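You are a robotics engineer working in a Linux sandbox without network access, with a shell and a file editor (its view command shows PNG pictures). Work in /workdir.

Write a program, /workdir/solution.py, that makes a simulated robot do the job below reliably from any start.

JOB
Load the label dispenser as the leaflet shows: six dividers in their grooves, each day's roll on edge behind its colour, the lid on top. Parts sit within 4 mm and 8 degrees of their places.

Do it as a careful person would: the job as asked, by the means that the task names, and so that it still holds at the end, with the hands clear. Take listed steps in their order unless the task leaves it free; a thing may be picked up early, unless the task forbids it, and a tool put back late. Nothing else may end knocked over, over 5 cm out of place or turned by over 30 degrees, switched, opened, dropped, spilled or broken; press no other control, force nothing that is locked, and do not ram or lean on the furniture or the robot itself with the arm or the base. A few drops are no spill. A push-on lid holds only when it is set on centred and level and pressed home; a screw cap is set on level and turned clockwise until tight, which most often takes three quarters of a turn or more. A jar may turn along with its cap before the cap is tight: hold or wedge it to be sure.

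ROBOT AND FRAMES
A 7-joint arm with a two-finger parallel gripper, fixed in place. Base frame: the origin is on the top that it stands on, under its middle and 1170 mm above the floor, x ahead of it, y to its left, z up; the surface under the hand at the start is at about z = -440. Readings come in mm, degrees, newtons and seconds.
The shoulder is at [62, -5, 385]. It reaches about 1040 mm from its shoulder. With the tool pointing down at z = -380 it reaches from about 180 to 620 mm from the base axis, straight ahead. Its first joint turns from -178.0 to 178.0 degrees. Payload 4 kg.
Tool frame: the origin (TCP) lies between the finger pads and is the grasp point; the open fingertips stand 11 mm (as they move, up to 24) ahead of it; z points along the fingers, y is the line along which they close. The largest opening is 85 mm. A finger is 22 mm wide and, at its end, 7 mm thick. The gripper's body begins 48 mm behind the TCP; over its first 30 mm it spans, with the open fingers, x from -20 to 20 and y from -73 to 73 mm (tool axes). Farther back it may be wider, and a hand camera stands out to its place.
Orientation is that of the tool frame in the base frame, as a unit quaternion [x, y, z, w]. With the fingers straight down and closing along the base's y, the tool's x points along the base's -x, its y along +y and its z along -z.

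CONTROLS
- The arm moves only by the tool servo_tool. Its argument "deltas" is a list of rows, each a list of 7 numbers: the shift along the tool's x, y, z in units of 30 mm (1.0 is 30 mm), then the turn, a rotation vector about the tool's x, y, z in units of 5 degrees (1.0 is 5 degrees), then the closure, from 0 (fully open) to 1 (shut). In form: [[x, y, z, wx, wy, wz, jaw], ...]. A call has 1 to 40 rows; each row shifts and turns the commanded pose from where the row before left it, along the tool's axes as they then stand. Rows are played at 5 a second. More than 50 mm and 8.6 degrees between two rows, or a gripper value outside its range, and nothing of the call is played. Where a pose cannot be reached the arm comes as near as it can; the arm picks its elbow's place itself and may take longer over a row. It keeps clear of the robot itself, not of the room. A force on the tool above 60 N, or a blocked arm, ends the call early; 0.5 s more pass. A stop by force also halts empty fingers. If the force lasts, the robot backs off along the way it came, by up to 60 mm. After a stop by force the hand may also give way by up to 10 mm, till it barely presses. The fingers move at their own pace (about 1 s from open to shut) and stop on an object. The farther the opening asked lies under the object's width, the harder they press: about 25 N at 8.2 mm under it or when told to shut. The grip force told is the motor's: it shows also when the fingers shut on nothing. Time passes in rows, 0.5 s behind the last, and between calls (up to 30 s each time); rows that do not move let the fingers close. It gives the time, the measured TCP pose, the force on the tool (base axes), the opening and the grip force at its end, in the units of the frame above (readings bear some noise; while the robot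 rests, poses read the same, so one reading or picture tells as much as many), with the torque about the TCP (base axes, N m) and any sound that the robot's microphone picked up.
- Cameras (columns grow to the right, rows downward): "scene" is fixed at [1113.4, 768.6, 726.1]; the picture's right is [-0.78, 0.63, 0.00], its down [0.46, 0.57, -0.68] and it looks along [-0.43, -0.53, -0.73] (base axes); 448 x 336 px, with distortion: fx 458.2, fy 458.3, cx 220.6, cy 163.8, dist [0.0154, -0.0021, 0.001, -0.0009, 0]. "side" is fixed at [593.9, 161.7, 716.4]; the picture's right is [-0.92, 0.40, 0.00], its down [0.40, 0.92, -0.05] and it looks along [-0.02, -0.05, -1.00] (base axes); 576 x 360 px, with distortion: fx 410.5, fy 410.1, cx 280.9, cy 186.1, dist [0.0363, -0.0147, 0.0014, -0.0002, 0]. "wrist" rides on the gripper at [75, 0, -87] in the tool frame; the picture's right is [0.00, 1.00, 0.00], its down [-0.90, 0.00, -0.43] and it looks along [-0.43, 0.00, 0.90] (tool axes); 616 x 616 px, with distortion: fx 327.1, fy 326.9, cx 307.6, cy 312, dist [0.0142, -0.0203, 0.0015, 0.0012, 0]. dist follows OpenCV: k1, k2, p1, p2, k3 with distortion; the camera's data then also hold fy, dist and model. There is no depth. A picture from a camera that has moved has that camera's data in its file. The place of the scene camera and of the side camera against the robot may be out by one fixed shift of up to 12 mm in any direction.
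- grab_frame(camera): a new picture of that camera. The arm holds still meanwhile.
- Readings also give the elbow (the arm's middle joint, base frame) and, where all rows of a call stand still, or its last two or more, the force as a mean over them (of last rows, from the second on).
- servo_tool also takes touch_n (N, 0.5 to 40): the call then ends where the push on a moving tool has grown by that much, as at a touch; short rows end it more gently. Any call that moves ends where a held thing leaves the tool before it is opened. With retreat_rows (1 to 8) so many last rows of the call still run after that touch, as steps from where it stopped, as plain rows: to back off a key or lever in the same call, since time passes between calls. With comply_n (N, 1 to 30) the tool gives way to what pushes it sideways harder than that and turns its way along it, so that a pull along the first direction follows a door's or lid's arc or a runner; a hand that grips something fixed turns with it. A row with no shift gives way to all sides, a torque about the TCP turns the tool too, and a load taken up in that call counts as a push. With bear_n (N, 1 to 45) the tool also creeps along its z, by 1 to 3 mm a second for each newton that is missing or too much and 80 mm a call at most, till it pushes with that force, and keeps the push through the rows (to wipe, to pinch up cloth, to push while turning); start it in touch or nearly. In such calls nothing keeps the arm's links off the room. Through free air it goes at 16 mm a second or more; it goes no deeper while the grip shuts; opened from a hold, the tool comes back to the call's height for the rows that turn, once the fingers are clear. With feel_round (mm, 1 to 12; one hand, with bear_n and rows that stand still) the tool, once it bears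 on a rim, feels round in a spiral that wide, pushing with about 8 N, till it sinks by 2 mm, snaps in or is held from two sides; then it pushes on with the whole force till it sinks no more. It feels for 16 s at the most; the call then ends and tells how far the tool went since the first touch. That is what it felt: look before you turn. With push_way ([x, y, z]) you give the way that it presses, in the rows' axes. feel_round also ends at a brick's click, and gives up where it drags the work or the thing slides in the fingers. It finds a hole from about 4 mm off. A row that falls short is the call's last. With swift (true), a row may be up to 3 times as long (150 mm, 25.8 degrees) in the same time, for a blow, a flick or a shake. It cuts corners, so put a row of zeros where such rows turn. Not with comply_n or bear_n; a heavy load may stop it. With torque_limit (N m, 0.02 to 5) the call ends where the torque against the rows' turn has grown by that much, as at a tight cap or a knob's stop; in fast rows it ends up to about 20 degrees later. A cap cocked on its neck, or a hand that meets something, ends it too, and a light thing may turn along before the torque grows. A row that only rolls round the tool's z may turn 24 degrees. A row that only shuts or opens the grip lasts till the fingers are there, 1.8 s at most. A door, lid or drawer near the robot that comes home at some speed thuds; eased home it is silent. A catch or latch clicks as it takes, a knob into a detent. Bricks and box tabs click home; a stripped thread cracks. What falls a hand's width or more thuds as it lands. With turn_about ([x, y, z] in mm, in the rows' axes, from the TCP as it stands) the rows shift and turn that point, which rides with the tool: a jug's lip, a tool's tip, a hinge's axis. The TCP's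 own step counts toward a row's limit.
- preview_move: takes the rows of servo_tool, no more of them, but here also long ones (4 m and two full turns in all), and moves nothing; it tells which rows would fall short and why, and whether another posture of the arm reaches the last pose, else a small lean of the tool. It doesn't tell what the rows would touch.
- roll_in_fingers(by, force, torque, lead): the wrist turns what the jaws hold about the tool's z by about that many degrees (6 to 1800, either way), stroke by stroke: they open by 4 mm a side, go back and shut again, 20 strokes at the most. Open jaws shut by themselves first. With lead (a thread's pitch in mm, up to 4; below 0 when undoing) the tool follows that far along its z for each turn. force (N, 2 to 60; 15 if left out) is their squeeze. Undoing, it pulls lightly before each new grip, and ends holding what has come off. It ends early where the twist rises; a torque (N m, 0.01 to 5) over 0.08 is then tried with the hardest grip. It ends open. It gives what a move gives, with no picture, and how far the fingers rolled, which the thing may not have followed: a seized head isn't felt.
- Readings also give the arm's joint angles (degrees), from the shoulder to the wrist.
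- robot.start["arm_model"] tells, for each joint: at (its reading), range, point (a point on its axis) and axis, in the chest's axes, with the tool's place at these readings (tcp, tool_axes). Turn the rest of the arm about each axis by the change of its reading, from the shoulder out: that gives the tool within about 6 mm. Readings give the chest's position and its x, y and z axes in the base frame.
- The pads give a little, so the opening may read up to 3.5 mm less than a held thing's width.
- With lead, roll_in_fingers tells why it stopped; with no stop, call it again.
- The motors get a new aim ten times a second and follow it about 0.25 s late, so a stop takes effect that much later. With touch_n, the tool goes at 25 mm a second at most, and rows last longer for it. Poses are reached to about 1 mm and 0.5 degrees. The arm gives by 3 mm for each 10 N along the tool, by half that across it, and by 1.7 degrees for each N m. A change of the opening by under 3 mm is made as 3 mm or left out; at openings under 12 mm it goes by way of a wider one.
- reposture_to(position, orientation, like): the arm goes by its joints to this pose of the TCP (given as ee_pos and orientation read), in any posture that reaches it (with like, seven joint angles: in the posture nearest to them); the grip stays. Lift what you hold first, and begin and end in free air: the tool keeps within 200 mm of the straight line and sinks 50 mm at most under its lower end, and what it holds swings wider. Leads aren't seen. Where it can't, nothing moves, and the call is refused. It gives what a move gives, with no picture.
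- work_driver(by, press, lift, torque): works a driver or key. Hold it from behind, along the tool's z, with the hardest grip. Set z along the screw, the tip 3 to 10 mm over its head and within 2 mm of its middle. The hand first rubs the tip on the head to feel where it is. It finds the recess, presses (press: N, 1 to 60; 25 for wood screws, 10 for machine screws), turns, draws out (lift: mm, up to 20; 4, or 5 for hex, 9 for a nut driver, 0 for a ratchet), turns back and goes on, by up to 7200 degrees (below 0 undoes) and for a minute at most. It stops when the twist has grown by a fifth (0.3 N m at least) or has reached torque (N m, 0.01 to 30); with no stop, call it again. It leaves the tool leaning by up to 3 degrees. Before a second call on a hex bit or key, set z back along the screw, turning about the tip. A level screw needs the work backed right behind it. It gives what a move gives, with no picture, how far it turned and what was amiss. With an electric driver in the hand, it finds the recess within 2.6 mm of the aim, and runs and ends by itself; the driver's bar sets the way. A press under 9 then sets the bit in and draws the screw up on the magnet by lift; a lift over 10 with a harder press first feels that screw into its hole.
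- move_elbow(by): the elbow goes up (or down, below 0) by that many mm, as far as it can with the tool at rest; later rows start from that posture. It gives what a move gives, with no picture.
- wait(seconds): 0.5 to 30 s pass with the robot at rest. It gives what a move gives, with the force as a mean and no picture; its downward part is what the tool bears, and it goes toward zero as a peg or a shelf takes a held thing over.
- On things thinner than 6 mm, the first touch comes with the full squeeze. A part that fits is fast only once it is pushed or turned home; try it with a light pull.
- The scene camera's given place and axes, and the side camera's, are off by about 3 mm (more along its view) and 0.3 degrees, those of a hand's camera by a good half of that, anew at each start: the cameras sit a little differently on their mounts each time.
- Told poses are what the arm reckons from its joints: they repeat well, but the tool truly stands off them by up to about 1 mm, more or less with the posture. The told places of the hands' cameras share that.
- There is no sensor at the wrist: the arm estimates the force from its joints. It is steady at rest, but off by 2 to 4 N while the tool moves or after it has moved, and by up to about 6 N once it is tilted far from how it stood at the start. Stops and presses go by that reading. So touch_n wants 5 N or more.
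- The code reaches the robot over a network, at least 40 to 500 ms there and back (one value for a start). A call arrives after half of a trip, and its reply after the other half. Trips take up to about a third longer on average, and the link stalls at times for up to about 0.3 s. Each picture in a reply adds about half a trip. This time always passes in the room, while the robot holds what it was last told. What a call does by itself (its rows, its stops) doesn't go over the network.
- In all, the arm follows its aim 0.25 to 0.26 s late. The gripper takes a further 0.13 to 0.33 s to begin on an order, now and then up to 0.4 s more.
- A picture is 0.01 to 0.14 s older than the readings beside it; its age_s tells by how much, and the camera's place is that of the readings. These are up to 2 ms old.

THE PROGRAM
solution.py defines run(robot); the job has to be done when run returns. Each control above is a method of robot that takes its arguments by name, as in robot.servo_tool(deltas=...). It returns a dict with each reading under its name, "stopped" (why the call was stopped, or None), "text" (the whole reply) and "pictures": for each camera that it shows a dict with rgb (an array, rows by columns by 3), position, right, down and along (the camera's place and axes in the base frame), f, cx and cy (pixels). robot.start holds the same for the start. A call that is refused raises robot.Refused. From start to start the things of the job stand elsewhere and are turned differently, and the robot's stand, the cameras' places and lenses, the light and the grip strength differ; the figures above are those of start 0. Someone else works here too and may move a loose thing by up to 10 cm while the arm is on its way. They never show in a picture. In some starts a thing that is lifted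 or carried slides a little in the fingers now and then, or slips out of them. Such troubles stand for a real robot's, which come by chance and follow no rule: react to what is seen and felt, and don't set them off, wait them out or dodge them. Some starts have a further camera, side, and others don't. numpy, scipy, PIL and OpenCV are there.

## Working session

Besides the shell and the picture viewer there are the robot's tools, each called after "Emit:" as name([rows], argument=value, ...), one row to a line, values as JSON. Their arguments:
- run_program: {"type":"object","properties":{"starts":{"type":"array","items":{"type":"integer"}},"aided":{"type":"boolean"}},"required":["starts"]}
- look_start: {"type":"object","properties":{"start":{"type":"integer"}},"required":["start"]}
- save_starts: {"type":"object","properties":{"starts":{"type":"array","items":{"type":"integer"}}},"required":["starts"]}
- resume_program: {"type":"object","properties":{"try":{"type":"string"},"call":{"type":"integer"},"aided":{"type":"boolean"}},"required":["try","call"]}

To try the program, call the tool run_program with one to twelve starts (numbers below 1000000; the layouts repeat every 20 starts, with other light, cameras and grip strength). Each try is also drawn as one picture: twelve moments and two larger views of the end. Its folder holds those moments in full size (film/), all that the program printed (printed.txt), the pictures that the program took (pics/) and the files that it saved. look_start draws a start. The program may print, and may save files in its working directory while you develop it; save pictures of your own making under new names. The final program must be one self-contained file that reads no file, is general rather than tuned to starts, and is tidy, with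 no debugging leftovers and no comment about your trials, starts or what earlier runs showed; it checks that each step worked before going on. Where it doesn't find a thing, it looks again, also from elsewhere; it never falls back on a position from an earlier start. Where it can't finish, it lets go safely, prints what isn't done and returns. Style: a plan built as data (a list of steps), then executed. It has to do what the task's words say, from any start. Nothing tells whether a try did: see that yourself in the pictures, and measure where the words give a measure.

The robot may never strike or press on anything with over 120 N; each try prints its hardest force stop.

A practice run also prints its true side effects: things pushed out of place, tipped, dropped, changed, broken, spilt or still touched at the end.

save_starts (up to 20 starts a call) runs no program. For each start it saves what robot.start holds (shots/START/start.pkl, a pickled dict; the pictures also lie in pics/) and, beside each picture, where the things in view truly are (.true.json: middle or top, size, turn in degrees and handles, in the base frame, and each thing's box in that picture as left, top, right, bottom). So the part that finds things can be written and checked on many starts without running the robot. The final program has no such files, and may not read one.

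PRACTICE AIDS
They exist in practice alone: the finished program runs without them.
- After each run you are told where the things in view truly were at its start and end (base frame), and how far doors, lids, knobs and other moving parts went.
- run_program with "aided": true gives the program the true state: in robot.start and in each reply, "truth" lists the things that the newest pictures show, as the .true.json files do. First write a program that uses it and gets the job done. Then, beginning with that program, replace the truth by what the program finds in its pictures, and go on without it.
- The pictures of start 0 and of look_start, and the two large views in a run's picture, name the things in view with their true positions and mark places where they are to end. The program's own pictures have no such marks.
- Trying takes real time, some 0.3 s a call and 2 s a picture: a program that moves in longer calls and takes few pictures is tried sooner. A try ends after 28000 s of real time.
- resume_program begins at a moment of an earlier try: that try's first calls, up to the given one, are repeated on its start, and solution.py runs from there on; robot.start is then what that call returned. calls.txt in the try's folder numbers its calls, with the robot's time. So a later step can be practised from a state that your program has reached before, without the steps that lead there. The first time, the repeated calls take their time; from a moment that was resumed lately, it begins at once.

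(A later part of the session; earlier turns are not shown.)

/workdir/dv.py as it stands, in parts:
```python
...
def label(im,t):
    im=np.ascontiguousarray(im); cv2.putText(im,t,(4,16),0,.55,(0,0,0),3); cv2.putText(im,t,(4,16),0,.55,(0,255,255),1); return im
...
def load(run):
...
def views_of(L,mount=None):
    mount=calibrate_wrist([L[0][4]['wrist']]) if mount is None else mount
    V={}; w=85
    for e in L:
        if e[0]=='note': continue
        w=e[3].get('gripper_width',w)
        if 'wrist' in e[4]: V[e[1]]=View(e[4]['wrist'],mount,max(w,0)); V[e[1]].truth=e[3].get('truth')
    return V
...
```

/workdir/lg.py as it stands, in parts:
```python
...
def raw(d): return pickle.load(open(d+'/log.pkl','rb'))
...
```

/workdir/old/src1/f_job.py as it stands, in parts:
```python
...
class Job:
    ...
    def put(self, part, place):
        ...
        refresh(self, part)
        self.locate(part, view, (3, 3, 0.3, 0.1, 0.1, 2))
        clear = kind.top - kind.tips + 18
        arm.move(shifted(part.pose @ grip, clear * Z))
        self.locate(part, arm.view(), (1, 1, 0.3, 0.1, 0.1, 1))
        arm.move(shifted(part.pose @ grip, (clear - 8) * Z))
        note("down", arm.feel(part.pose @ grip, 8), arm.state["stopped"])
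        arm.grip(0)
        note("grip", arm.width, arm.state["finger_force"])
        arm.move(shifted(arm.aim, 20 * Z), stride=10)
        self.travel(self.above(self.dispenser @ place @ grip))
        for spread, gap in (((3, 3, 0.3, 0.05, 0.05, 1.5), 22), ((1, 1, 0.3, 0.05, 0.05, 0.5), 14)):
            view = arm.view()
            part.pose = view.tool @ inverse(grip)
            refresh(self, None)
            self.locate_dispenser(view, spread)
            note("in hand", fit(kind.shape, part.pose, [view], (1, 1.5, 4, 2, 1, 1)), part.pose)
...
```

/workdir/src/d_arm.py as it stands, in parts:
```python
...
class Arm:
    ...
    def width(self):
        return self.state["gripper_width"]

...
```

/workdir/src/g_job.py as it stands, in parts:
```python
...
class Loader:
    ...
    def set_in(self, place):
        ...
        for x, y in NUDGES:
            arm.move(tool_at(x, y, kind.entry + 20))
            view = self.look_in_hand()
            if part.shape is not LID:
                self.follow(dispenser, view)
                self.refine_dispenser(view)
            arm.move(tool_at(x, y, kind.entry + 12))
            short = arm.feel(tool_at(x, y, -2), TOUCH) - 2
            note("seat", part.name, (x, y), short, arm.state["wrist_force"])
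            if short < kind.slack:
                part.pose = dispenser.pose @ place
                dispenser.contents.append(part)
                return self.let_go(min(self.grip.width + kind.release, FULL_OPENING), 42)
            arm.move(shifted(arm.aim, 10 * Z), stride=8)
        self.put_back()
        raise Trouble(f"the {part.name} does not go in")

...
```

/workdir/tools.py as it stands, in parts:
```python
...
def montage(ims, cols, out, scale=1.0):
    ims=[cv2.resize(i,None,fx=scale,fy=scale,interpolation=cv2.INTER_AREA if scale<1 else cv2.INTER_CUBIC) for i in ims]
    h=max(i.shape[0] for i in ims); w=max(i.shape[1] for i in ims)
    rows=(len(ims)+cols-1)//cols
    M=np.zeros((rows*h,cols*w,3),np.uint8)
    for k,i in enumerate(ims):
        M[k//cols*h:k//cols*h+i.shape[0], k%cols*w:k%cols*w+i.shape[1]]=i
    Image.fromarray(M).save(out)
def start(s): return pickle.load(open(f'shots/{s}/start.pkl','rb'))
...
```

View /workdir/v/a.png

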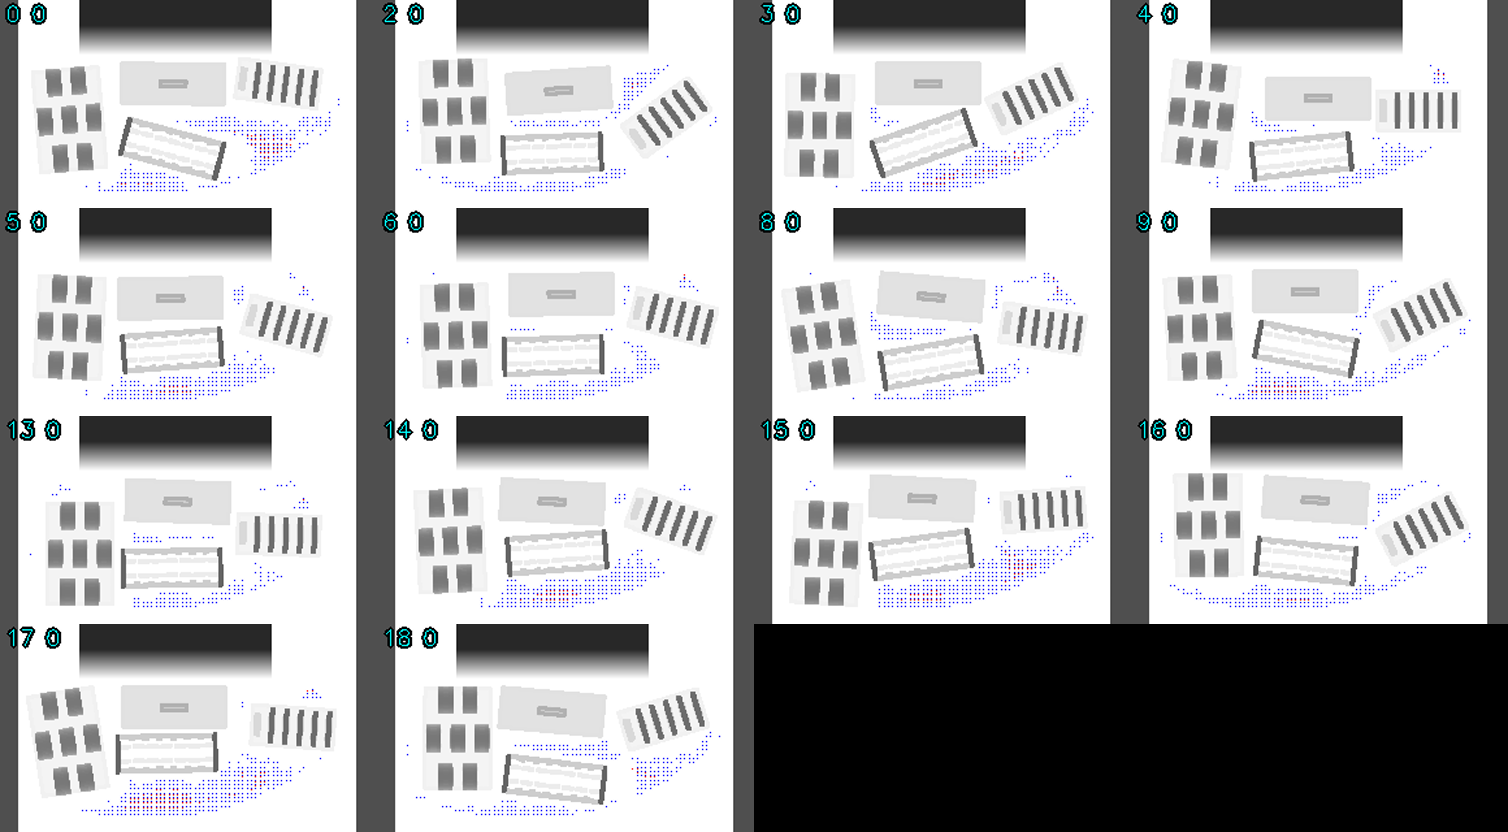

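```bash
cd /workdir && cat > q11.py <<'P'
from lg import *
import os
for d in sorted(glob.glob('runs/0*')):
    if not os.path.exists(d+'/log.pkl'): continue
    L=raw(d); steps=[]; out=[]; lifts=0; drop=0
    for e in L:
        if e[0]=='note':
            if e[2][0]=='gripped': lifts+=1
            if e[2][0]=='DROP': drop=e[1]
        elif e[0]=='servo_tool' and 'left the tool' in (e[3].get('stopped') or '') and e[1]-drop>1:
            out.append((e[1],lifts,round(e[3]['time_s']),np.round(e[3]['ee_pos']).astype(int).tolist()))
    print(d[5:],lifts,out)
P
python q11.py; cat dr.py | head -40
```

```text
005_start0 0 []
006_start0 0 []
006_start12 0 []
006_start5 0 []
006_start7 0 []
007_start1 17 []
007_start8 19 []
008_start14 14 []
008_start19 15 []
008_start22 14 []
008_start31 28 [(25, 1, 71, [263, -136, 159])]
010_start23 14 []
010_start25 14 []
010_start26 14 []
010_start30 14 []
010_start32 5 [(125, 5, 231, [187, -520, 155])]
010_start36 14 []
010_start38 14 []
010_start41 14 []
012_start0 8 [(108, 5, 221, [550, 218, -288])]
012_start23 14 []
012_start31 3 [(85, 3, 182, [206, -310, 152])]
012_start32 14 []
013_start3 13 [(145, 6, 388, [309, 380, -337]), (308, 11, 839, [359, -110, -381]), (335, 12, 922, [358, -13, -388])]
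013_start31 14 []
013_start5 12 []
013_start7 13 []
from dv import *
def drops(pat='011*'):
    for d in sorted(glob.glob('runs/'+pat)):
        for i,D in enumerate(pickle.load(open(d+'/drops.pkl','rb'))):
            for p in D['pics'].values(): p['rgb']=cv2.imdecode(p['rgb'],1)
            D['views']=[View(p,D['mount']) for p in D['pics'].values()]
            D['id']=f"{d.split('start')[1]}.{i}"
            yield D
if __name__=='__main__':
    A=[];B=[]
    for D in drops():
        v=D['views'][0]; c=v.project(np.array([[*D['at'][:2,3],D['table']+20]]))[0][0].astype(int)
        im=np.pad(v.rgb.astype(np.uint8),((110,110),(110,110),(0,0)))[c[1]:c[1]+220,c[0]:c[0]+220]
        (A if D['part']=='divider' else B).append(label(im,f"{D['id']} {D['part'][:3]} {D['k'][0]}/{D['k'][1]}"))
    montage(A,6,'v/a.png',1.0); montage(B,6,'v/b.png',1.0)
```

```bash
cd /workdir && python rc.py 013/3 280 400; cat fl.py
```

```text
283 >> in row 13: the arm was blocked (forearm on something outside); the   13 [270, 446, 2] lean0>-12 hd65 [62, 60, -4, 96, 10, 24, -8]
299 located divider [390, 439, -441] n[0.0, 0.0, 1.0] up0.00 credit 1.11 err [-1, -1, -3]
303   transfer c205 n2 w60 [390, 444, -421] lean15>90 hd90 -> [358, -104, -440] n[-0.0, -0.0, 1.0] up0.00 [361, -110, -420] lean15>-60 hd-60
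303   down 1.15
306   gripped 60.10
308 >> in row 33: the held thing left the tool; the commanded pose is now   33 [359, -110, -381] lean15>-60 hd-60 [-10, 115, -1, 88, -22, -34, -30]
325 located divider [363, -105, -441] n[0.0, 0.0, 1.0] up-0.00 credit 1.27 err [-1, -1, -3]
330   transfer c156 n65 w75 [363, -105, -428] lean0>-129 hd30 -> [359, -13, -440] n[-0.0, -0.0, 1.0] up0.00 [359, -13, -427] lean0>30 hd30
330   down 0.31
333   gripped 74.80
335 >> in row 14: the held thing left the tool; the commanded pose is now   14 [358, -13, -388] lean0>177 hd30 [-2, 112, 1, 84, 3, -16, 29]
343   down 0.46
344   gripped 2.70
346   DROP divider 10 15
363   forget divider <0.17 n270 [365.8, -109.6, -440.2, -6.9]>
363 located divider [548, 186, -435] n[-0.04, 0.07, -1.0] up0.08 credit 1.14 err [-1, -1, 0]
364 TROUBLE the hand cannot get at the divider
381 located divider [548, 186, -436] n[-0.03, 0.06, -1.0] up0.07 credit 1.21 err [-1, -1, -1]
382 TROUBLE the hand cannot get at the divider
399 located divider [548, 186, -436] n[-0.03, 0.06, -1.0] up0.07 credit 1.22 err [-1, -1, -1]
400 TROUBLE the hand cannot get at the divider
from q4 import *
ims=[]
for a in sys.argv[1:]:
    run,n=a.split(':'); L=load('runs/'+run.replace('/','_start')); V=views_of(L); n=int(n)
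    e=[e for e in L if e[0]=='note' and e[2][0]=='located' and e[1]==n][0]
    th=[Thing(k,SH.get(k,ROLL),p) for k,p in e[2][3]]
    vs=[v for k,v in V.items() if k<=n][-8:]
    fl=FloorPlan(vs,th,th[0].position)
    im=np.dstack([fl.depth*3,fl.room*2,fl.clutter*300]).clip(0,255).astype(np.uint8)
    ims+=[cv2.resize(vs[0].rgb.astype(np.uint8),(484,484)),cv2.resize(rectify(vs[0],fl.grid)[0].astype(np.uint8),(484,484)),cv2.resize(im,(484,484))]
montage(ims,3,'v/a.png',0.9)
```

```bash
cd /workdir && OMP_NUM_THREADS=1 python fl.py 013/3:325 013/5:40 && python - <<'P'
from dv import *
L=load('runs/013_start3'); V=views_of(L)
ks=[k for k in V if 308<k<326]; print(ks)
ims=[label(V[k].rgb.astype(np.uint8),str(k)) for k in ks[4:8]]
montage(ims,4,'v/b.png',.6)
P
```

```text
[311, 313, 315, 317, 319, 321, 323, 325]
```

View /workdir/v/a.png

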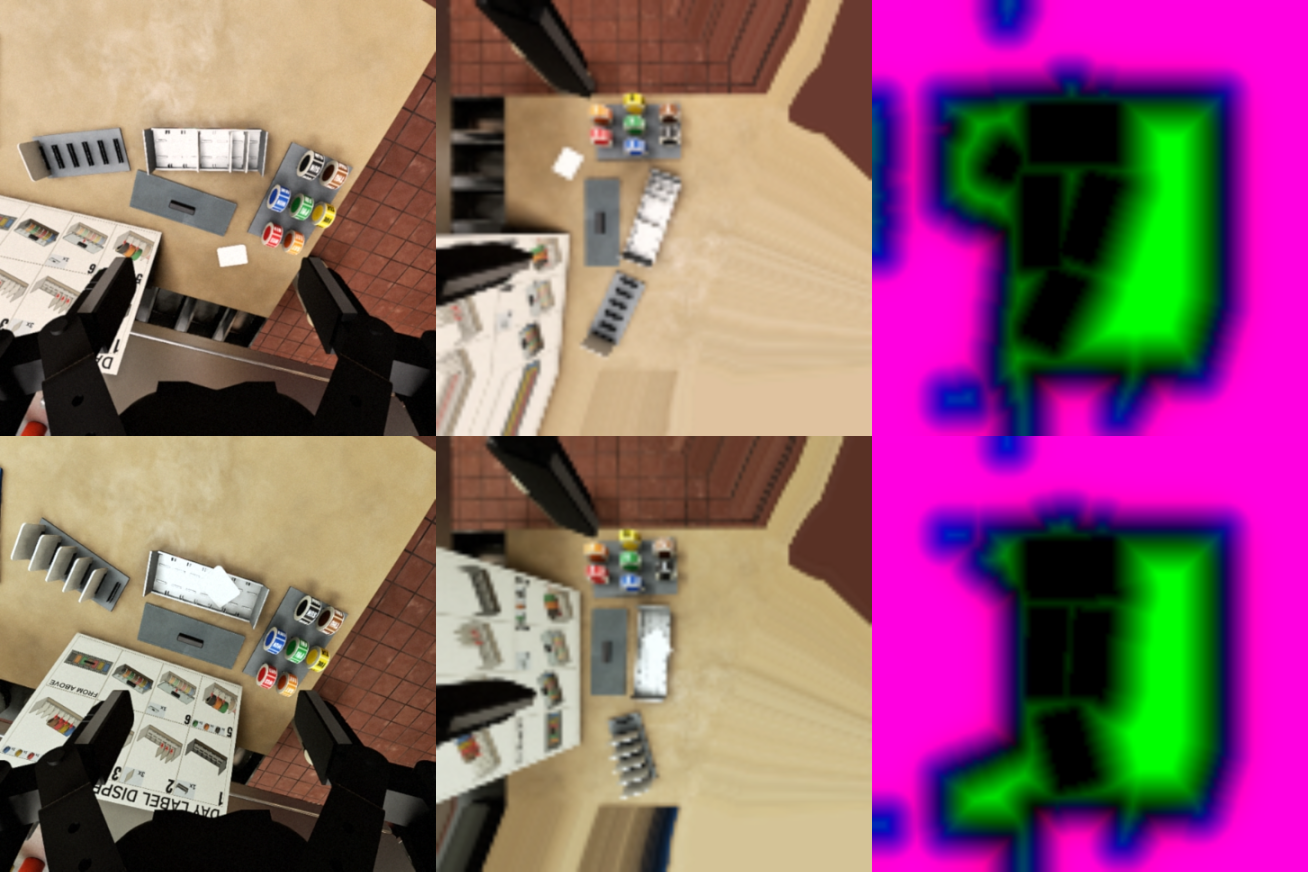

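View /workdir/v/b.png

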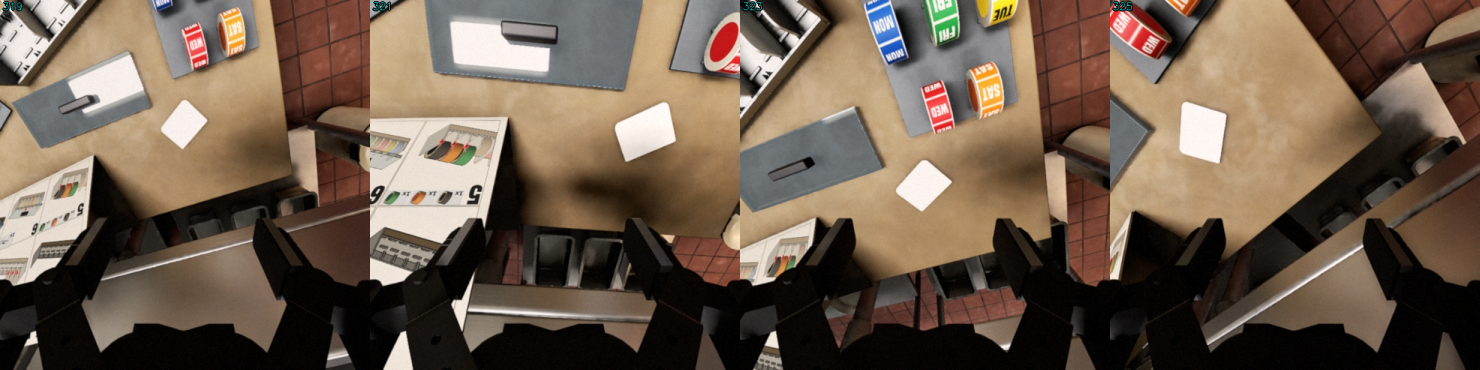

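```bash
cd /workdir && python - <<'P'
from lg import *
L=raw('runs/013_start3')
for e in L:
    if e[0]=='servo_tool' and (302<e[1]<310 or 330<=e[1]<337 or 229<=e[1]<235):
        r=e[3]; print(e[1],len(e[2]['deltas']),{k:v for k,v in e[2].items() if k!='deltas'},round(r['time_s'],1),r['ee_pos'],r['gripper_width'],r['finger_force'],r['wrist_force'],np.round(e[2]['deltas'][-1],2))
        if e[1] in(308,335): print('    ',r['text'][:900].replace('\n',' | '))
P
```

```text
229 9 {'touch_n': 8} 617.2 [355.2, -258.1, -425.1] 85.3 0.0 [0.2, 1.3, -0.8] [-0.    0.    0.13  0.   -0.    0.    0.  ]
230 4 {'touch_n': 6} 618.6 [355.3, -258.5, -426.7] 85.3 0.5 [0.1, 1.1, 0.2] [-0.    0.    0.06  0.   -0.    0.    0.  ]
231 2 {} 619.8 [356.2, -258.0, -423.1] 85.3 0.1 [1.2, 0.9, -1.3] [0. 0. 0. 0. 0. 0. 0.]
232 2 {} 622.1 [355.5, -257.5, -422.3] 74.8 29.4 [0.9, 0.5, -1.0] [0. 0. 0. 0. 0. 0. 1.]
233 6 {} 624.1 [356.1, -257.9, -400.7] 74.8 28.4 [1.4, 1.8, -2.3] [0. 0. 0. 0. 0. 0. 1.]
234 31 {} 631.1 [399.1, 435.7, -386.2] 74.8 28.2 [-0.2, 0.7, 0.2] [0. 0. 0. 0. 0. 0. 1.]
303 9 {'touch_n': 8} 824.9 [389.1, 444.2, -420.9] 70.3 0.0 [-1.0, 2.0, -0.5] [-0.    0.    0.13  0.   -0.    0.    0.18]
304 3 {'touch_n': 6} 826.3 [390.0, 445.5, -421.7] 70.3 0.3 [-1.6, 1.9, 0.1] [ 0.   -0.    0.06  0.    0.    0.    0.18]
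305 2 {} 827.5 [389.5, 444.4, -419.4] 70.3 0.1 [-1.2, 1.1, -1.9] [0.   0.   0.   0.   0.   0.   0.18]
306 2 {} 829.6 [389.0, 444.4, -418.7] 60.1 29.6 [-0.9, 1.6, -1.4] [0. 0. 0. 0. 0. 0. 1.]
307 6 {} 831.6 [389.4, 444.2, -396.9] 60.1 28.2 [-0.2, 1.1, -1.1] [0. 0. 0. 0. 0. 0. 1.]
308 33 {} 839.0 [359.1, -109.5, -381.4] 38.4 1.5 [1.2, 0.7, -2.0] [0. 0. 0. 0. 0. 0. 1.]
     time_s: 839.0 | ee_pos: [359.1, -109.5, -381.4] | orientation: [0.859, -0.496, 0.112, 0.065] | wrist_force: [1.2, 0.7, -2.0] | moment: [-0.15, 0.13, -0.17] | gripper_width: 38.4 | finger_force: 1.5 | joint angles: [-10.1, 114.8, -0.8, 87.6, -21.7, -34.1, -30.3] | elbow: [435.2, -72.0, 207.9] | joints allow a turn about the tool's z of: [200.0, -310.0] | chest position: [-0.1, 0.1, 384.7] | chest axes: [[1.0, 0.0, 0.0], [0.0, 1.0, 0.0], [0.0, 0.0, 1.0]] | heard: thud | hardest press of base, trunk or arm so far: 70 N | stops so far: 9 | stopped in row 33: the held thing left the tool; the commanded pose is now the measured one
309 10 {} 841.8 [359.5, -109.1, -281.6] 0.0 17.9 [0.8, 0.3, -1.5] [0. 0. 0. 0. 0. 0. 1.]
330 7 {'touch_n': 8} 912.1 [362.8, -104.6, -428.2] 84.8 0.0 [0.6, 1.7, -0.8] [-0.    0.    0.13  0.   -0.   -0.    0.  ]
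331 4 {'touch_n': 6} 913.7 [363.5, -104.7, -429.1] 85.3 0.0 [-0.3, 1.6, 0.4] [ 0.    0.    0.06  0.   -0.   -0.    0.  ]
332 2 {} 914.9 [362.9, -104.5, -425.6] 84.8 0.0 [-0.1, 1.7, -1.5] [0. 0. 0. 0. 0. 0. 0.]
333 2 {} 917.0 [363.5, -104.6, -424.8] 74.8 29.4 [0.1, 2.9, 1.0] [0. 0. 0. 0. 0. 0. 1.]
334 6 {} 919.0 [363.5, -104.7, -403.6] 74.8 28.3 [0.7, 0.6, -1.3] [0. 0. 0. 0. 0. 0. 1.]
335 14 {} 922.4 [358.5, -13.1, -387.6] 61.1 1.5 [0.6, 0.9, -0.4] [0. 0. 0. 0. 0. 0. 1.]
     time_s: 922.4 | ee_pos: [358.5, -13.1, -387.6] | orientation: [0.966, 0.258, -0.003, -0.001] | wrist_force: [0.6, 0.9, -0.4] | moment: [-0.12, 0.17, -0.02] | gripper_width: 61.1 | finger_force: 1.5 | joint angles: [-2.0, 112.5, 0.8, 83.8, 2.8, -15.9, 28.9] | elbow: [448.0, -19.0, 224.0] | joints allow a turn about the tool's z of: [300.0, -240.0] | chest position: [-0.1, 0.1, 384.7] | chest axes: [[1.0, 0.0, 0.0], [0.0, 1.0, 0.0], [0.0, 0.0, 1.0]] | hardest press of base, trunk or arm so far: 70 N | stops so far: 9 | stopped in row 14: the held thing left the tool; the commanded pose is now the measured one
336 10 {} 925.2 [358.5, -13.6, -281.5] 0.0 22.5 [0.8, 0.7, -1.4] [0. 0. 0. 0. 0. 0. 1.]
```

```bash
cd /workdir && cat > solution.py <<'P'
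import numpy as np
def run(robot):
    def rep(tag):
        r=robot.grab_frame(camera="wrist")
        t=[t for t in r["truth"] if t["name"]=="divider"]
        t=min(t,key=lambda t:np.linalg.norm(np.subtract(t["centre"],r["ee_pos"])))
        print(tag,round(r["time_s"],1),r["gripper_width"],r["finger_force"],np.round(np.subtract(t["centre"],r["ee_pos"]),1),t["yaw"],t["tilt"],t["foot_top_z"])
    rep("start")
    for k in range(5):
        robot.wait(seconds=3); rep("wait")
    for k in range(4):
        r=robot.servo_tool(deltas=[[0,0,-1,0,0,0,1]]*3+[[0,0,1,0,0,0,1]]*3+[[0,0,0,0,0,0,1]]); rep("move "+str(r["stopped"]))
P
grep -n "^33[3-6]" runs/013_start3/calls.txt | cut -c1-120
```

```text
333:333 917.0 s servo_tool
334:334 919.0 s servo_tool
335:335 922.4 s servo_tool
336:336 925.2 s servo_tool
```

Emit:
resume_program(try="013_start3", call=334, aided=true)

```text
start 3: the program crashed; ended at 920 s after 1 calls; force stops 0; side effects: dl divider4 is still touched; picture: runs/014_start3/film.png
truly, at the start (base frame, mm): label dispenser middle [599.0, 49.0, -405.0], turned 109.0 degrees; divider middle [533.0, 225.0, -404.0], turned 115.0 degrees; divider middle [518.0, 255.0, -404.0], turned 115.0 degrees; divider middle [504.0, 285.0, -404.0], turned 115.0 degrees; divider middle [490.0, 314.0, -404.0], turned 115.0 degrees; divider middle [476.0, 344.0, -404.0], turned 115.0 degrees; divider middle [462.0, 374.0, -404.0], turned 115.0 degrees; monday label roll middle [559.0, -134.0, -406.0], turned -1.0 degrees; tuesday label roll middle [557.0, -246.0, -406.0], turned -1.0 degrees; wednesday label roll middle [470.0, -161.0, -406.0], turned -1.0 degrees; thursday label roll middle [645.0, -219.0, -406.0], turned -1.0 degrees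; friday label roll middle [558.0, -190.0, -406.0], turned -1.0 degrees; saturday label roll middle [469.0, -217.0, -406.0], turned -1.0 degrees; sunday label roll middle [646.0, -163.0, -406.0], turned -1.0 degrees; dispenser lid middle [461.0, 60.0, -422.0], turned 90.0 degrees
truly, at the end (base frame, mm): label dispenser middle [600.0, 49.0, -405.0], turned 109.0 degrees; divider middle [626.0, -27.0, -405.0], turned 109.0 degrees; divider middle [616.0, 3.0, -405.0], turned 109.0 degrees; divider middle [328.0, 539.0, -438.0], turned 127.0 degrees; divider middle [595.0, 64.0, -405.0], turned 109.0 degrees; divider middle [364.0, -104.0, -418.0], turned -55.0 degrees; divider middle [462.0, 373.0, -404.0], turned 115.0 degrees; monday label roll middle [559.0, -134.0, -406.0], turned -1.0 degrees; tuesday label roll middle [557.0, -246.0, -406.0], turned -1.0 degrees; wednesday label roll middle [470.0, -161.0, -406.0], turned -1.0 degrees; thursday label roll middle [645.0, -219.0, -406.0], turned -1.0 degrees; friday label roll middle [558.0, -190.0, -406.0], turned -1.0 degrees; saturday label roll middle [469.0, -217.0, -406.0], turned -1.0 degrees; sunday label roll middle [646.0, -163.0, -406.0], turned -1.0 degrees; dispenser lid middle [461.0, 60.0, -422.0], turned 90.0 degrees; roll cradle middle [558.0, -190.0, -435.0], turned 89.0 degrees
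truly, parts that move: syrup pump slides from 0 (shut) to 35 (open) mm: -0 at the start, -0 to -0 on the way, -0 at the end
Traceback (most recent call last):
  File "solution.py", line 8, in run
    rep("start")
    ~~~^^^^^^^^^
  File "solution.py", line 6, in rep
    t=min(t,key=lambda t:np.linalg.norm(np.subtract(t["centre"],r["ee_pos"])))
  File "solution.py", line 6, in <lambda>
    t=min(t,key=lambda t:np.linalg.norm(np.subtract(t["centre"],r["ee_pos"])))
                                                                ~^^^^^^^^^^
KeyError: 'ee_pos'
```

```bash
cd /workdir && cat > solution.py <<'P'
import numpy as np
def run(robot):
    def rep(tag,r):
        t=[t for t in robot.grab_frame(camera="wrist")["truth"] if t["name"]=="divider"]
        t=min(t,key=lambda t:np.linalg.norm(np.subtract(t["centre"],r["ee_pos"])))
        print(tag,round(r["time_s"],1),r["gripper_width"],r["finger_force"],np.round(np.subtract(t["centre"],r["ee_pos"]),1),t["yaw"],t["tilt"],t["foot_top_z"])
    rep("start",robot.start)
    for k in range(5):
        rep("wait",robot.wait(seconds=3))
    for k in range(4):
        r=robot.servo_tool(deltas=[[0,0,-1,0,0,0,1]]*3+[[0,0,1,0,0,0,1]]*3+[[0,0,0,0,0,0,1]]); rep("move "+str(r["stopped"]),r)
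P
```

```text
(no output)
```

Emit:
resume_program(try="013_start3", call=334, aided=true)

```text
start 3: the program ran to its end; ended at 952 s after 19 calls; force stops 0; side effects: none; picture: runs/015_start3/film.png
truly, at the start (base frame, mm): label dispenser middle [599.0, 49.0, -405.0], turned 109.0 degrees; divider middle [533.0, 225.0, -404.0], turned 115.0 degrees; divider middle [518.0, 255.0, -404.0], turned 115.0 degrees; divider middle [504.0, 285.0, -404.0], turned 115.0 degrees; divider middle [490.0, 314.0, -404.0], turned 115.0 degrees; divider middle [476.0, 344.0, -404.0], turned 115.0 degrees; divider middle [462.0, 374.0, -404.0], turned 115.0 degrees; monday label roll middle [559.0, -134.0, -406.0], turned -1.0 degrees; tuesday label roll middle [557.0, -246.0, -406.0], turned -1.0 degrees; wednesday label roll middle [470.0, -161.0, -406.0], turned -1.0 degrees; thursday label roll middle [645.0, -219.0, -406.0], turned -1.0 degrees; friday label roll middle [558.0, -190.0, -406.0], turned -1.0 degrees; saturday label roll middle [469.0, -217.0, -406.0], turned -1.0 degrees; sunday label roll middle [646.0, -163.0, -406.0], turned -1.0 degrees; dispenser lid middle [461.0, 60.0, -422.0], turned 90.0 degrees
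truly, at the end (base frame, mm): label dispenser middle [600.0, 49.0, -405.0], turned 109.0 degrees; divider middle [626.0, -27.0, -405.0], turned 109.0 degrees; divider middle [616.0, 3.0, -405.0], turned 109.0 degrees; divider middle [328.0, 539.0, -438.0], turned 127.0 degrees; divider middle [595.0, 64.0, -405.0], turned 109.0 degrees; divider middle [368.0, -113.0, -438.0], turned 31.0 degrees; divider middle [462.0, 373.0, -404.0], turned 115.0 degrees; monday label roll middle [559.0, -134.0, -406.0], turned -1.0 degrees; tuesday label roll middle [557.0, -246.0, -406.0], turned -1.0 degrees; wednesday label roll middle [470.0, -161.0, -406.0], turned -1.0 degrees; thursday label roll middle [645.0, -219.0, -406.0], turned -1.0 degrees; friday label roll middle [558.0, -190.0, -406.0], turned -1.0 degrees; saturday label roll middle [469.0, -217.0, -406.0], turned -1.0 degrees; sunday label roll middle [646.0, -163.0, -406.0], turned -1.0 degrees; dispenser lid middle [461.0, 60.0, -422.0], turned 90.0 degrees; roll cradle middle [558.0, -190.0, -435.0], turned 89.0 degrees
start 919.0 74.8 28.3 [  0.5   0.8 -14.6] -58.0 90 [-419.0, -416.0]
wait 923.2 74.8 28.9 [  0.7   0.7 -14.5] -53.0 90 [-420.0, -416.0]
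wait 927.4 74.8 28.3 [  0.8   0.7 -14.5] -52.0 90 [-420.0, -416.0]
wait 931.6 74.8 28.8 [  0.7   0.7 -14.5] -49.0 90 [-420.0, -416.0]
wait 935.8 74.8 28.1 [  0.7   0.7 -14.5] -47.0 90 [-420.0, -416.0]
wait 940.1 74.8 28.4 [  0.8   0.7 -14.5] -46.0 90 [-420.0, -416.0]
move None 942.8 74.8 27.9 [  0.4   0.3 -13.9] -43.0 90 [-419.0, -416.0]
move stopped in row 7: the held thing left the tool; the commanded pose is now the measured one 945.7 57.5 1.4 [  5.1  -7.9 -34.6] 31.0 90 [-440.0, -437.0]
move None 948.3 0.0 22.5 [  5.3  -7.6 -34.2] 31.0 90 [-440.0, -437.0]
move None 951.0 0.0 21.9 [  5.5  -7.4 -34.6] 31.0 90 [-440.0, -437.0]
```

```bash
cd /workdir && cat > solution.py <<'P'
import numpy as np
def run(robot):
    def rep(tag,r):
        t=[t for t in robot.grab_frame(camera="wrist")["truth"] if t["name"]=="divider"]
        t=min(t,key=lambda t:np.linalg.norm(np.subtract(t["centre"],r["ee_pos"])))
        print(tag,r["gripper_width"],r["finger_force"],r["ee_pos"][2],r["wrist_force"][2],np.round(np.subtract(t["centre"],r["ee_pos"]),1),t["tilt"],t["foot_top_z"])
    def z(mm,jaw,n=1,**k): return robot.servo_tool(deltas=[[0,0,mm/30/n,0,0,0,jaw]]*n+([] if k else [[0,0,0,0,0,0,jaw]]),**k)
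    for back in (1.0,-1.0):
        z(-back,0); r=z(0,1); print("closed",back,r["ee_pos"][2],r["wrist_force"])
        rep("lifted",z(-22,1,3))
        for k in range(8):
            r=robot.servo_tool(deltas=[[0,0,-1,0,0,0,1]]*3+[[0,0,1,0,0,0,1]]*3+[[0,0,0,0,0,0,1]])
            if r["stopped"]: print("LOST",k); return
            if k%4==3: rep("moved",r)
        z(14,1,2); z(12,1,6,touch_n=5); z(-3,1); z(0,0); z(8,0,4,touch_n=6)
P
```

```text
(no output)
```

Emit:
resume_program(try="013_start3", call=331, aided=true)

```text
start 3: the program ran to its end; ended at 923 s after 6 calls; force stops 0; side effects: none; picture: runs/016_start3/film.png
truly, at the start (base frame, mm): label dispenser middle [599.0, 49.0, -405.0], turned 109.0 degrees; divider middle [533.0, 225.0, -404.0], turned 115.0 degrees; divider middle [518.0, 255.0, -404.0], turned 115.0 degrees; divider middle [504.0, 285.0, -404.0], turned 115.0 degrees; divider middle [490.0, 314.0, -404.0], turned 115.0 degrees; divider middle [476.0, 344.0, -404.0], turned 115.0 degrees; divider middle [462.0, 374.0, -404.0], turned 115.0 degrees; monday label roll middle [559.0, -134.0, -406.0], turned -1.0 degrees; tuesday label roll middle [557.0, -246.0, -406.0], turned -1.0 degrees; wednesday label roll middle [470.0, -161.0, -406.0], turned -1.0 degrees; thursday label roll middle [645.0, -219.0, -406.0], turned -1.0 degrees; friday label roll middle [558.0, -190.0, -406.0], turned -1.0 degrees; saturday label roll middle [469.0, -217.0, -406.0], turned -1.0 degrees; sunday label roll middle [646.0, -163.0, -406.0], turned -1.0 degrees; dispenser lid middle [461.0, 60.0, -422.0], turned 90.0 degrees
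truly, at the end (base frame, mm): label dispenser middle [600.0, 49.0, -405.0], turned 109.0 degrees; divider middle [626.0, -27.0, -405.0], turned 109.0 degrees; divider middle [616.0, 3.0, -405.0], turned 109.0 degrees; divider middle [328.0, 539.0, -438.0], turned 127.0 degrees; divider middle [595.0, 64.0, -405.0], turned 109.0 degrees; divider middle [364.0, -118.0, -438.0], turned -63.0 degrees; divider middle [462.0, 373.0, -404.0], turned 115.0 degrees; monday label roll middle [559.0, -134.0, -406.0], turned -1.0 degrees; tuesday label roll middle [557.0, -246.0, -406.0], turned -1.0 degrees; wednesday label roll middle [470.0, -161.0, -406.0], turned -1.0 degrees; thursday label roll middle [645.0, -219.0, -406.0], turned -1.0 degrees; friday label roll middle [558.0, -190.0, -406.0], turned -1.0 degrees; saturday label roll middle [469.0, -217.0, -406.0], turned -1.0 degrees; sunday label roll middle [646.0, -163.0, -406.0], turned -1.0 degrees; dispenser lid middle [461.0, 60.0, -422.0], turned 90.0 degrees; roll cradle middle [558.0, -190.0, -435.0], turned 89.0 degrees
truly, parts that move: syrup pump slides from 0 (shut) to 35 (open) mm: -0 at the start, -0 to -0 on the way, -0 at the end
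closed 1.0 -424.9 [-0.9, 1.5, 7.1]
lifted 74.8 26.9 -406.6 -0.9 [  1.1   0.6 -14.4] 90 [-423.0, -419.0]
LOST 1
```

```bash
cd /workdir && python - <<'P'
from lg import *
for d,n in (('008_start31',25),('010_start32',125),('012_start0',108),('012_start31',85)):
    for e in raw('runs/'+d):
        if e[0]=='servo_tool' and e[1]==n: print(d,len(e[2]['deltas']),e[3]['stopped'][:30],e[3]['gripper_width'],e[3]['finger_force'])
P
for r in 013/7 013/31; do python rc.py $r | grep -A2 "transfer" | grep -v "^--" | cut -c1-170 | head -24; done
cat > solution.py <<'P'
import numpy as np
def run(robot):
    def rep(tag,r):
        t=[t for t in robot.grab_frame(camera="wrist")["truth"] if t["name"]=="divider"]
        t=min(t,key=lambda t:np.linalg.norm(np.subtract(t["centre"],r["ee_pos"])))
        print(tag,r["gripper_width"],r["finger_force"],np.round(np.subtract(t["centre"],r["ee_pos"]),1),t["tilt"],t["foot_top_z"])
    rep("start",robot.start)
    for name,v,n in (("slow z",[0,0,-.25],8),("y",[0,1,0],2),("x",[1,0,0],2),("z",[0,0,-1],3)):
        for k in range(5):
            r=robot.servo_tool(deltas=[v+[0,0,0,1]]*n+[[-a for a in v]+[0,0,0,1]]*n+[[0,0,0,0,0,0,1]])
            if r["stopped"]: print("LOST",name,k,r["stopped"][:20],r["gripper_width"]); return
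        rep(name,r)
P
```

```text
008_start31 16 stopped in row 16: the held th 0.0 23.5
010_start32 17 stopped in row 5: the held thi 0.0 34.1
012_start0 16 stopped in row 10: the held th 0.0 20.7
012_start31 15 stopped in row 9: the held thi 0.0 26.7
46   transfer c87 n87 w75 [265, -161, 40] lean44>-97 hd-95 -> [170, -255, 29] n[-0.87, -0.5, 0.0] up1.00 [156, -263, 46] lean45>30 hd-150
46   down 0.71
49   gripped 74.90
140   transfer c48 n28 w3 [308, -157, 57] lean50>-123 hd-15 -> [170, -255, 29] n[0.0, 1.0, 0.0] up1.00 [144, -255, 72] lean0>90 hd180
140   down 1.08
141   gripped 3.30
66   transfer c79 n16 w75 [264, -162, 51] lean25>-155 hd-112 -> [12, -274, 29] n[0.26, -0.97, 0.0] up1.00 [17, -289, 46] lean45>105 hd-75
66   down 1.02
69   gripped 74.90
145   transfer c142 n52 w75 [166, -355, 26] lean20>-92 hd-108 -> [102, -274, 1] n[-0.0, -0.0, -1.0] up0.00 [115, -266, 9] lean0>-150 hd30
145   down 0.30
146   gripped 74.90
173   transfer c95 n60 w75 [95, -278, 16] lean30>31 hd-149 -> [373, -123, 29] n[-0.0, -1.0, 0.0] up1.00 [373, -140, 42] lean60>90 hd90
173   down 0.58
176   gripped 74.90
204   transfer c87 n18 w75 [372, -138, 16] lean45>90 hd90 -> [102, -273, 29] n[0.26, -0.97, 0.0] up1.00 [106, -289, 31] lean45>105 hd-75
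204   down 0.36
207   gripped 74.90
338   transfer c92 n73 w75 [102, -590, 16] lean30>20 hd-160 -> [252, -393, 30] n[0.97, 0.26, 0.0] up1.00 [237, -398, 27] lean60>15 hd15
338   down 0.63
341   gripped 74.90
```

Emit:
resume_program(try="013_start3", call=334, aided=true)

```text
start 3: the program ran to its end; ended at 934 s after 5 calls; force stops 0; side effects: none; picture: runs/017_start3/film.png
truly, at the start (base frame, mm): label dispenser middle [599.0, 49.0, -405.0], turned 109.0 degrees; divider middle [533.0, 225.0, -404.0], turned 115.0 degrees; divider middle [518.0, 255.0, -404.0], turned 115.0 degrees; divider middle [504.0, 285.0, -404.0], turned 115.0 degrees; divider middle [490.0, 314.0, -404.0], turned 115.0 degrees; divider middle [476.0, 344.0, -404.0], turned 115.0 degrees; divider middle [462.0, 374.0, -404.0], turned 115.0 degrees; monday label roll middle [559.0, -134.0, -406.0], turned -1.0 degrees; tuesday label roll middle [557.0, -246.0, -406.0], turned -1.0 degrees; wednesday label roll middle [470.0, -161.0, -406.0], turned -1.0 degrees; thursday label roll middle [645.0, -219.0, -406.0], turned -1.0 degrees; friday label roll middle [558.0, -190.0, -406.0], turned -1.0 degrees; saturday label roll middle [469.0, -217.0, -406.0], turned -1.0 degrees; sunday label roll middle [646.0, -163.0, -406.0], turned -1.0 degrees; dispenser lid middle [461.0, 60.0, -422.0], turned 90.0 degrees
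truly, at the end (base frame, mm): label dispenser middle [600.0, 49.0, -405.0], turned 109.0 degrees; divider middle [626.0, -27.0, -405.0], turned 109.0 degrees; divider middle [616.0, 3.0, -405.0], turned 109.0 degrees; divider middle [328.0, 539.0, -438.0], turned 127.0 degrees; divider middle [595.0, 64.0, -405.0], turned 109.0 degrees; divider middle [372.0, -119.0, -438.0], turned 63.0 degrees; divider middle [462.0, 373.0, -404.0], turned 115.0 degrees; monday label roll middle [559.0, -134.0, -406.0], turned -1.0 degrees; tuesday label roll middle [557.0, -246.0, -406.0], turned -1.0 degrees; wednesday label roll middle [470.0, -161.0, -406.0], turned -1.0 degrees; thursday label roll middle [645.0, -219.0, -406.0], turned -1.0 degrees; friday label roll middle [558.0, -190.0, -406.0], turned -1.0 degrees; saturday label roll middle [469.0, -217.0, -406.0], turned -1.0 degrees; sunday label roll middle [646.0, -163.0, -406.0], turned -1.0 degrees; dispenser lid middle [461.0, 60.0, -422.0], turned 90.0 degrees; roll cradle middle [558.0, -190.0, -435.0], turned 89.0 degrees
start 74.8 28.3 [  0.5   0.8 -14.6] 90 [-419.0, -416.0]
LOST slow z 3 stopped in row 5: th 19.9
```

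```bash
cd /workdir && cat > solution.py <<'P'
import numpy as np
def run(robot):
    def rep(tag,r):
        t=[t for t in robot.grab_frame(camera="wrist")["truth"] if t["name"]=="divider"]
        t=min(t,key=lambda t:np.linalg.norm(np.subtract(t["centre"],r["ee_pos"])))
        print(tag,r["gripper_width"],r["finger_force"],np.round(np.subtract(t["centre"],r["ee_pos"]),1),t["yaw"],t["foot_top_z"])
    def z(mm,jaw,n=1,**k): return robot.servo_tool(deltas=[[0,0,mm/30/n,0,0,0,jaw]]*n+([] if k else [[0,0,0,0,0,0,jaw]]),**k)
    j=1-72.5/85
    z(-2,0); z(0,j); rep("lifted",z(-22,j,3))
    for k in range(16):
        r=robot.servo_tool(deltas=[[0,0,-1,0,0,0,j]]*3+[[0,0,1,0,0,0,j]]*3+[[0,0,0,0,0,0,j]])
        if r["stopped"]: print("LOST",k,r["stopped"][:20]); return
        if k%4==3: rep("moved",r)
P
```

```text
(no output)
```

Emit:
resume_program(try="013_start3", call=331, aided=true)

```text
start 3: the program ran to its end; ended at 920 s after 5 calls; force stops 0; side effects: none; picture: runs/018_start3/film.png
truly, at the start (base frame, mm): label dispenser middle [599.0, 49.0, -405.0], turned 109.0 degrees; divider middle [533.0, 225.0, -404.0], turned 115.0 degrees; divider middle [518.0, 255.0, -404.0], turned 115.0 degrees; divider middle [504.0, 285.0, -404.0], turned 115.0 degrees; divider middle [490.0, 314.0, -404.0], turned 115.0 degrees; divider middle [476.0, 344.0, -404.0], turned 115.0 degrees; divider middle [462.0, 374.0, -404.0], turned 115.0 degrees; monday label roll middle [559.0, -134.0, -406.0], turned -1.0 degrees; tuesday label roll middle [557.0, -246.0, -406.0], turned -1.0 degrees; wednesday label roll middle [470.0, -161.0, -406.0], turned -1.0 degrees; thursday label roll middle [645.0, -219.0, -406.0], turned -1.0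 degrees; friday label roll middle [558.0, -190.0, -406.0], turned -1.0 degrees; saturday label roll middle [469.0, -217.0, -406.0], turned -1.0 degrees; sunday label roll middle [646.0, -163.0, -406.0], turned -1.0 degrees; dispenser lid middle [461.0, 60.0, -422.0], turned 90.0 degrees
truly, at the end (base frame, mm): label dispenser middle [600.0, 49.0, -405.0], turned 109.0 degrees; divider middle [626.0, -27.0, -405.0], turned 109.0 degrees; divider middle [616.0, 3.0, -405.0], turned 109.0 degrees; divider middle [328.0, 539.0, -438.0], turned 127.0 degrees; divider middle [595.0, 64.0, -405.0], turned 109.0 degrees; divider middle [336.0, -112.0, -438.0], turned -64.0 degrees; divider middle [462.0, 373.0, -404.0], turned 115.0 degrees; monday label roll middle [559.0, -134.0, -406.0], turned -1.0 degrees; tuesday label roll middle [557.0, -246.0, -406.0], turned -1.0 degrees; wednesday label roll middle [470.0, -161.0, -406.0], turned -1.0 degrees; thursday label roll middle [645.0, -219.0, -406.0], turned -1.0 degrees; friday label roll middle [558.0, -190.0, -406.0], turned -1.0 degrees; saturday label roll middle [469.0, -217.0, -406.0], turned -1.0 degrees; sunday label roll middle [646.0, -163.0, -406.0], turned -1.0 degrees; dispenser lid middle [461.0, 60.0, -422.0], turned 90.0 degrees; roll cradle middle [558.0, -190.0, -435.0], turned 89.0 degrees
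lifted 74.8 2.5 [  1.6   0.4 -14.9] -28.0 [-422.0, -418.0]
LOST 0 stopped in row 6: th
```

```bash
cd /workdir && ls runs/015_start3/pics | tail -24 | head -8; python - <<'P'
from tools import montage
import glob,numpy as np,cv2
from PIL import Image
F=sorted(glob.glob('runs/015_start3/pics/*wrist.png'))
print(len(F),F[:3],F[-3:])
F=F[-10:]
ims=[cv2.resize(np.array(Image.open(f).convert('RGB'))[230:470,130:490],None,fx=2,fy=2,interpolation=cv2.INTER_CUBIC) for f in (F[0],F[5],F[6],F[7])]
montage([(255*(i/255)**.6).astype(np.uint8) for i in ims],2,'v/a.png',1)
P
```

```text
387_wrist.json
387_wrist.png
389_wrist.json
389_wrist.png
391_wrist.json
391_wrist.png
393_wrist.json
393_wrist.png
10 ['runs/015_start3/pics/387_wrist.png', 'runs/015_start3/pics/389_wrist.png', 'runs/015_start3/pics/391_wrist.png'] ['runs/015_start3/pics/401_wrist.png', 'runs/015_start3/pics/403_wrist.png', 'runs/015_start3/pics/405_wrist.png']
```

View /workdir/v/a.png

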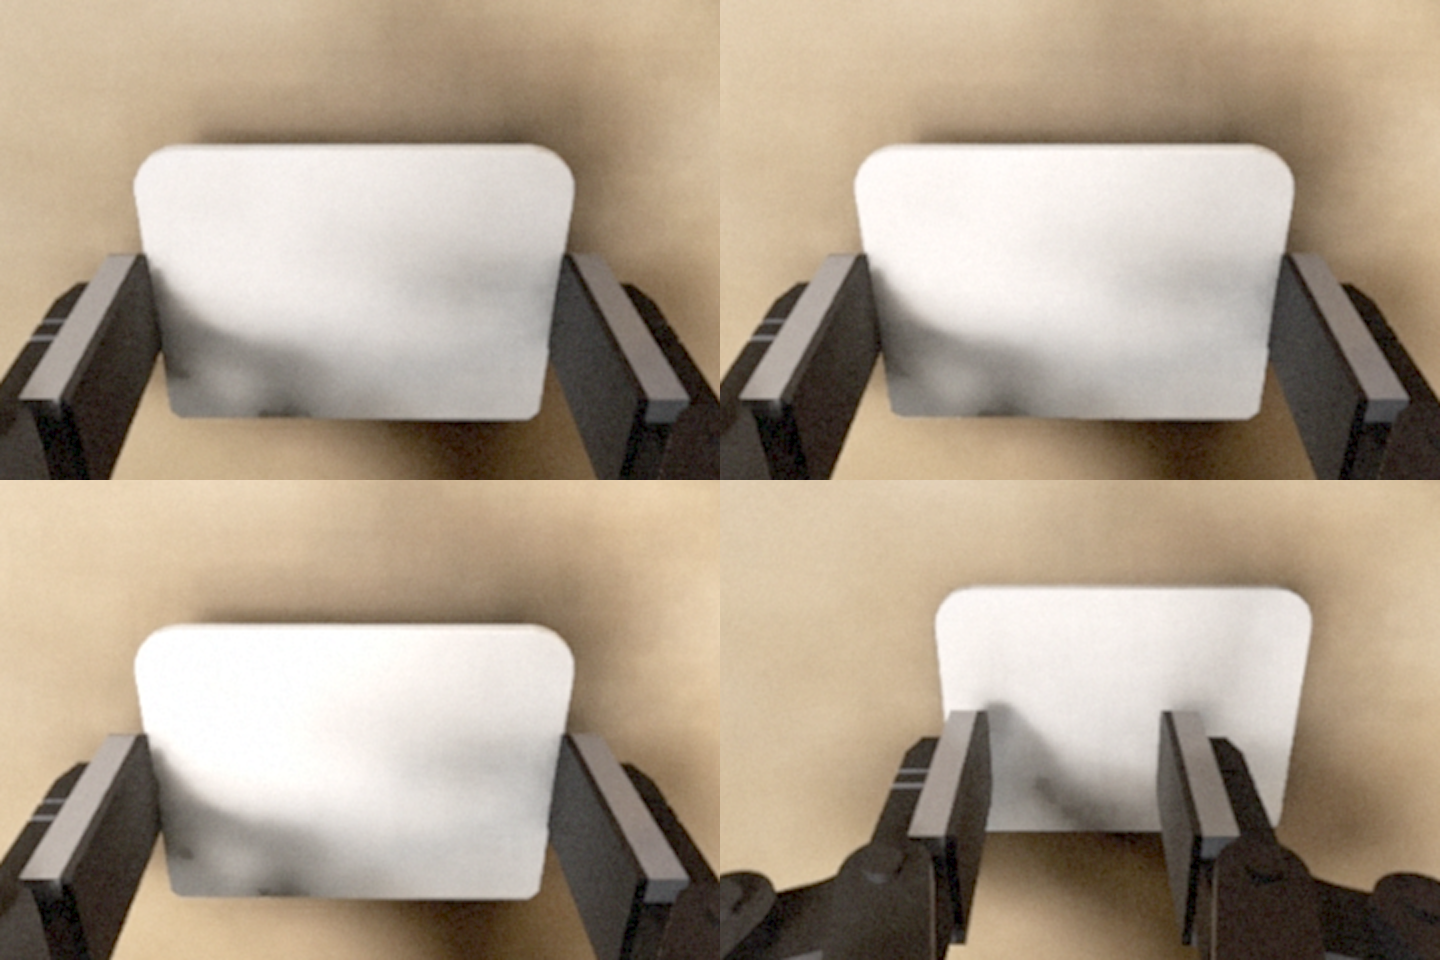

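```bash
cd /workdir && cat > solution.py <<'P'
import numpy as np
from scipy.spatial.transform import Rotation
def run(robot):
    def rep(tag,r):
        t=[t for t in robot.grab_frame(camera="wrist")["truth"] if t["name"]=="divider"]
        t=min(t,key=lambda t:np.linalg.norm(np.subtract(t["centre"],r["ee_pos"])))
        print(tag,r["gripper_width"],r["finger_force"],np.round(np.subtract(t["centre"],r["ee_pos"]),1),t["yaw"],t["foot_top_z"])
    rep("start",robot.start)
    u=list(map(float,Rotation.from_quat(robot.start["orientation"]).as_matrix()[2]))
    for k in range(24):
        r=robot.servo_tool(deltas=[u+[0,0,0,1]]*3+[[-a for a in u]+[0,0,0,1]]*3+[[0,0,0,0,0,0,1]])
        if r["stopped"]: print("LOST",k,r["stopped"][:20]); return
        if k%6==5: rep("moved",r)
P
```

```text
(no output)
```

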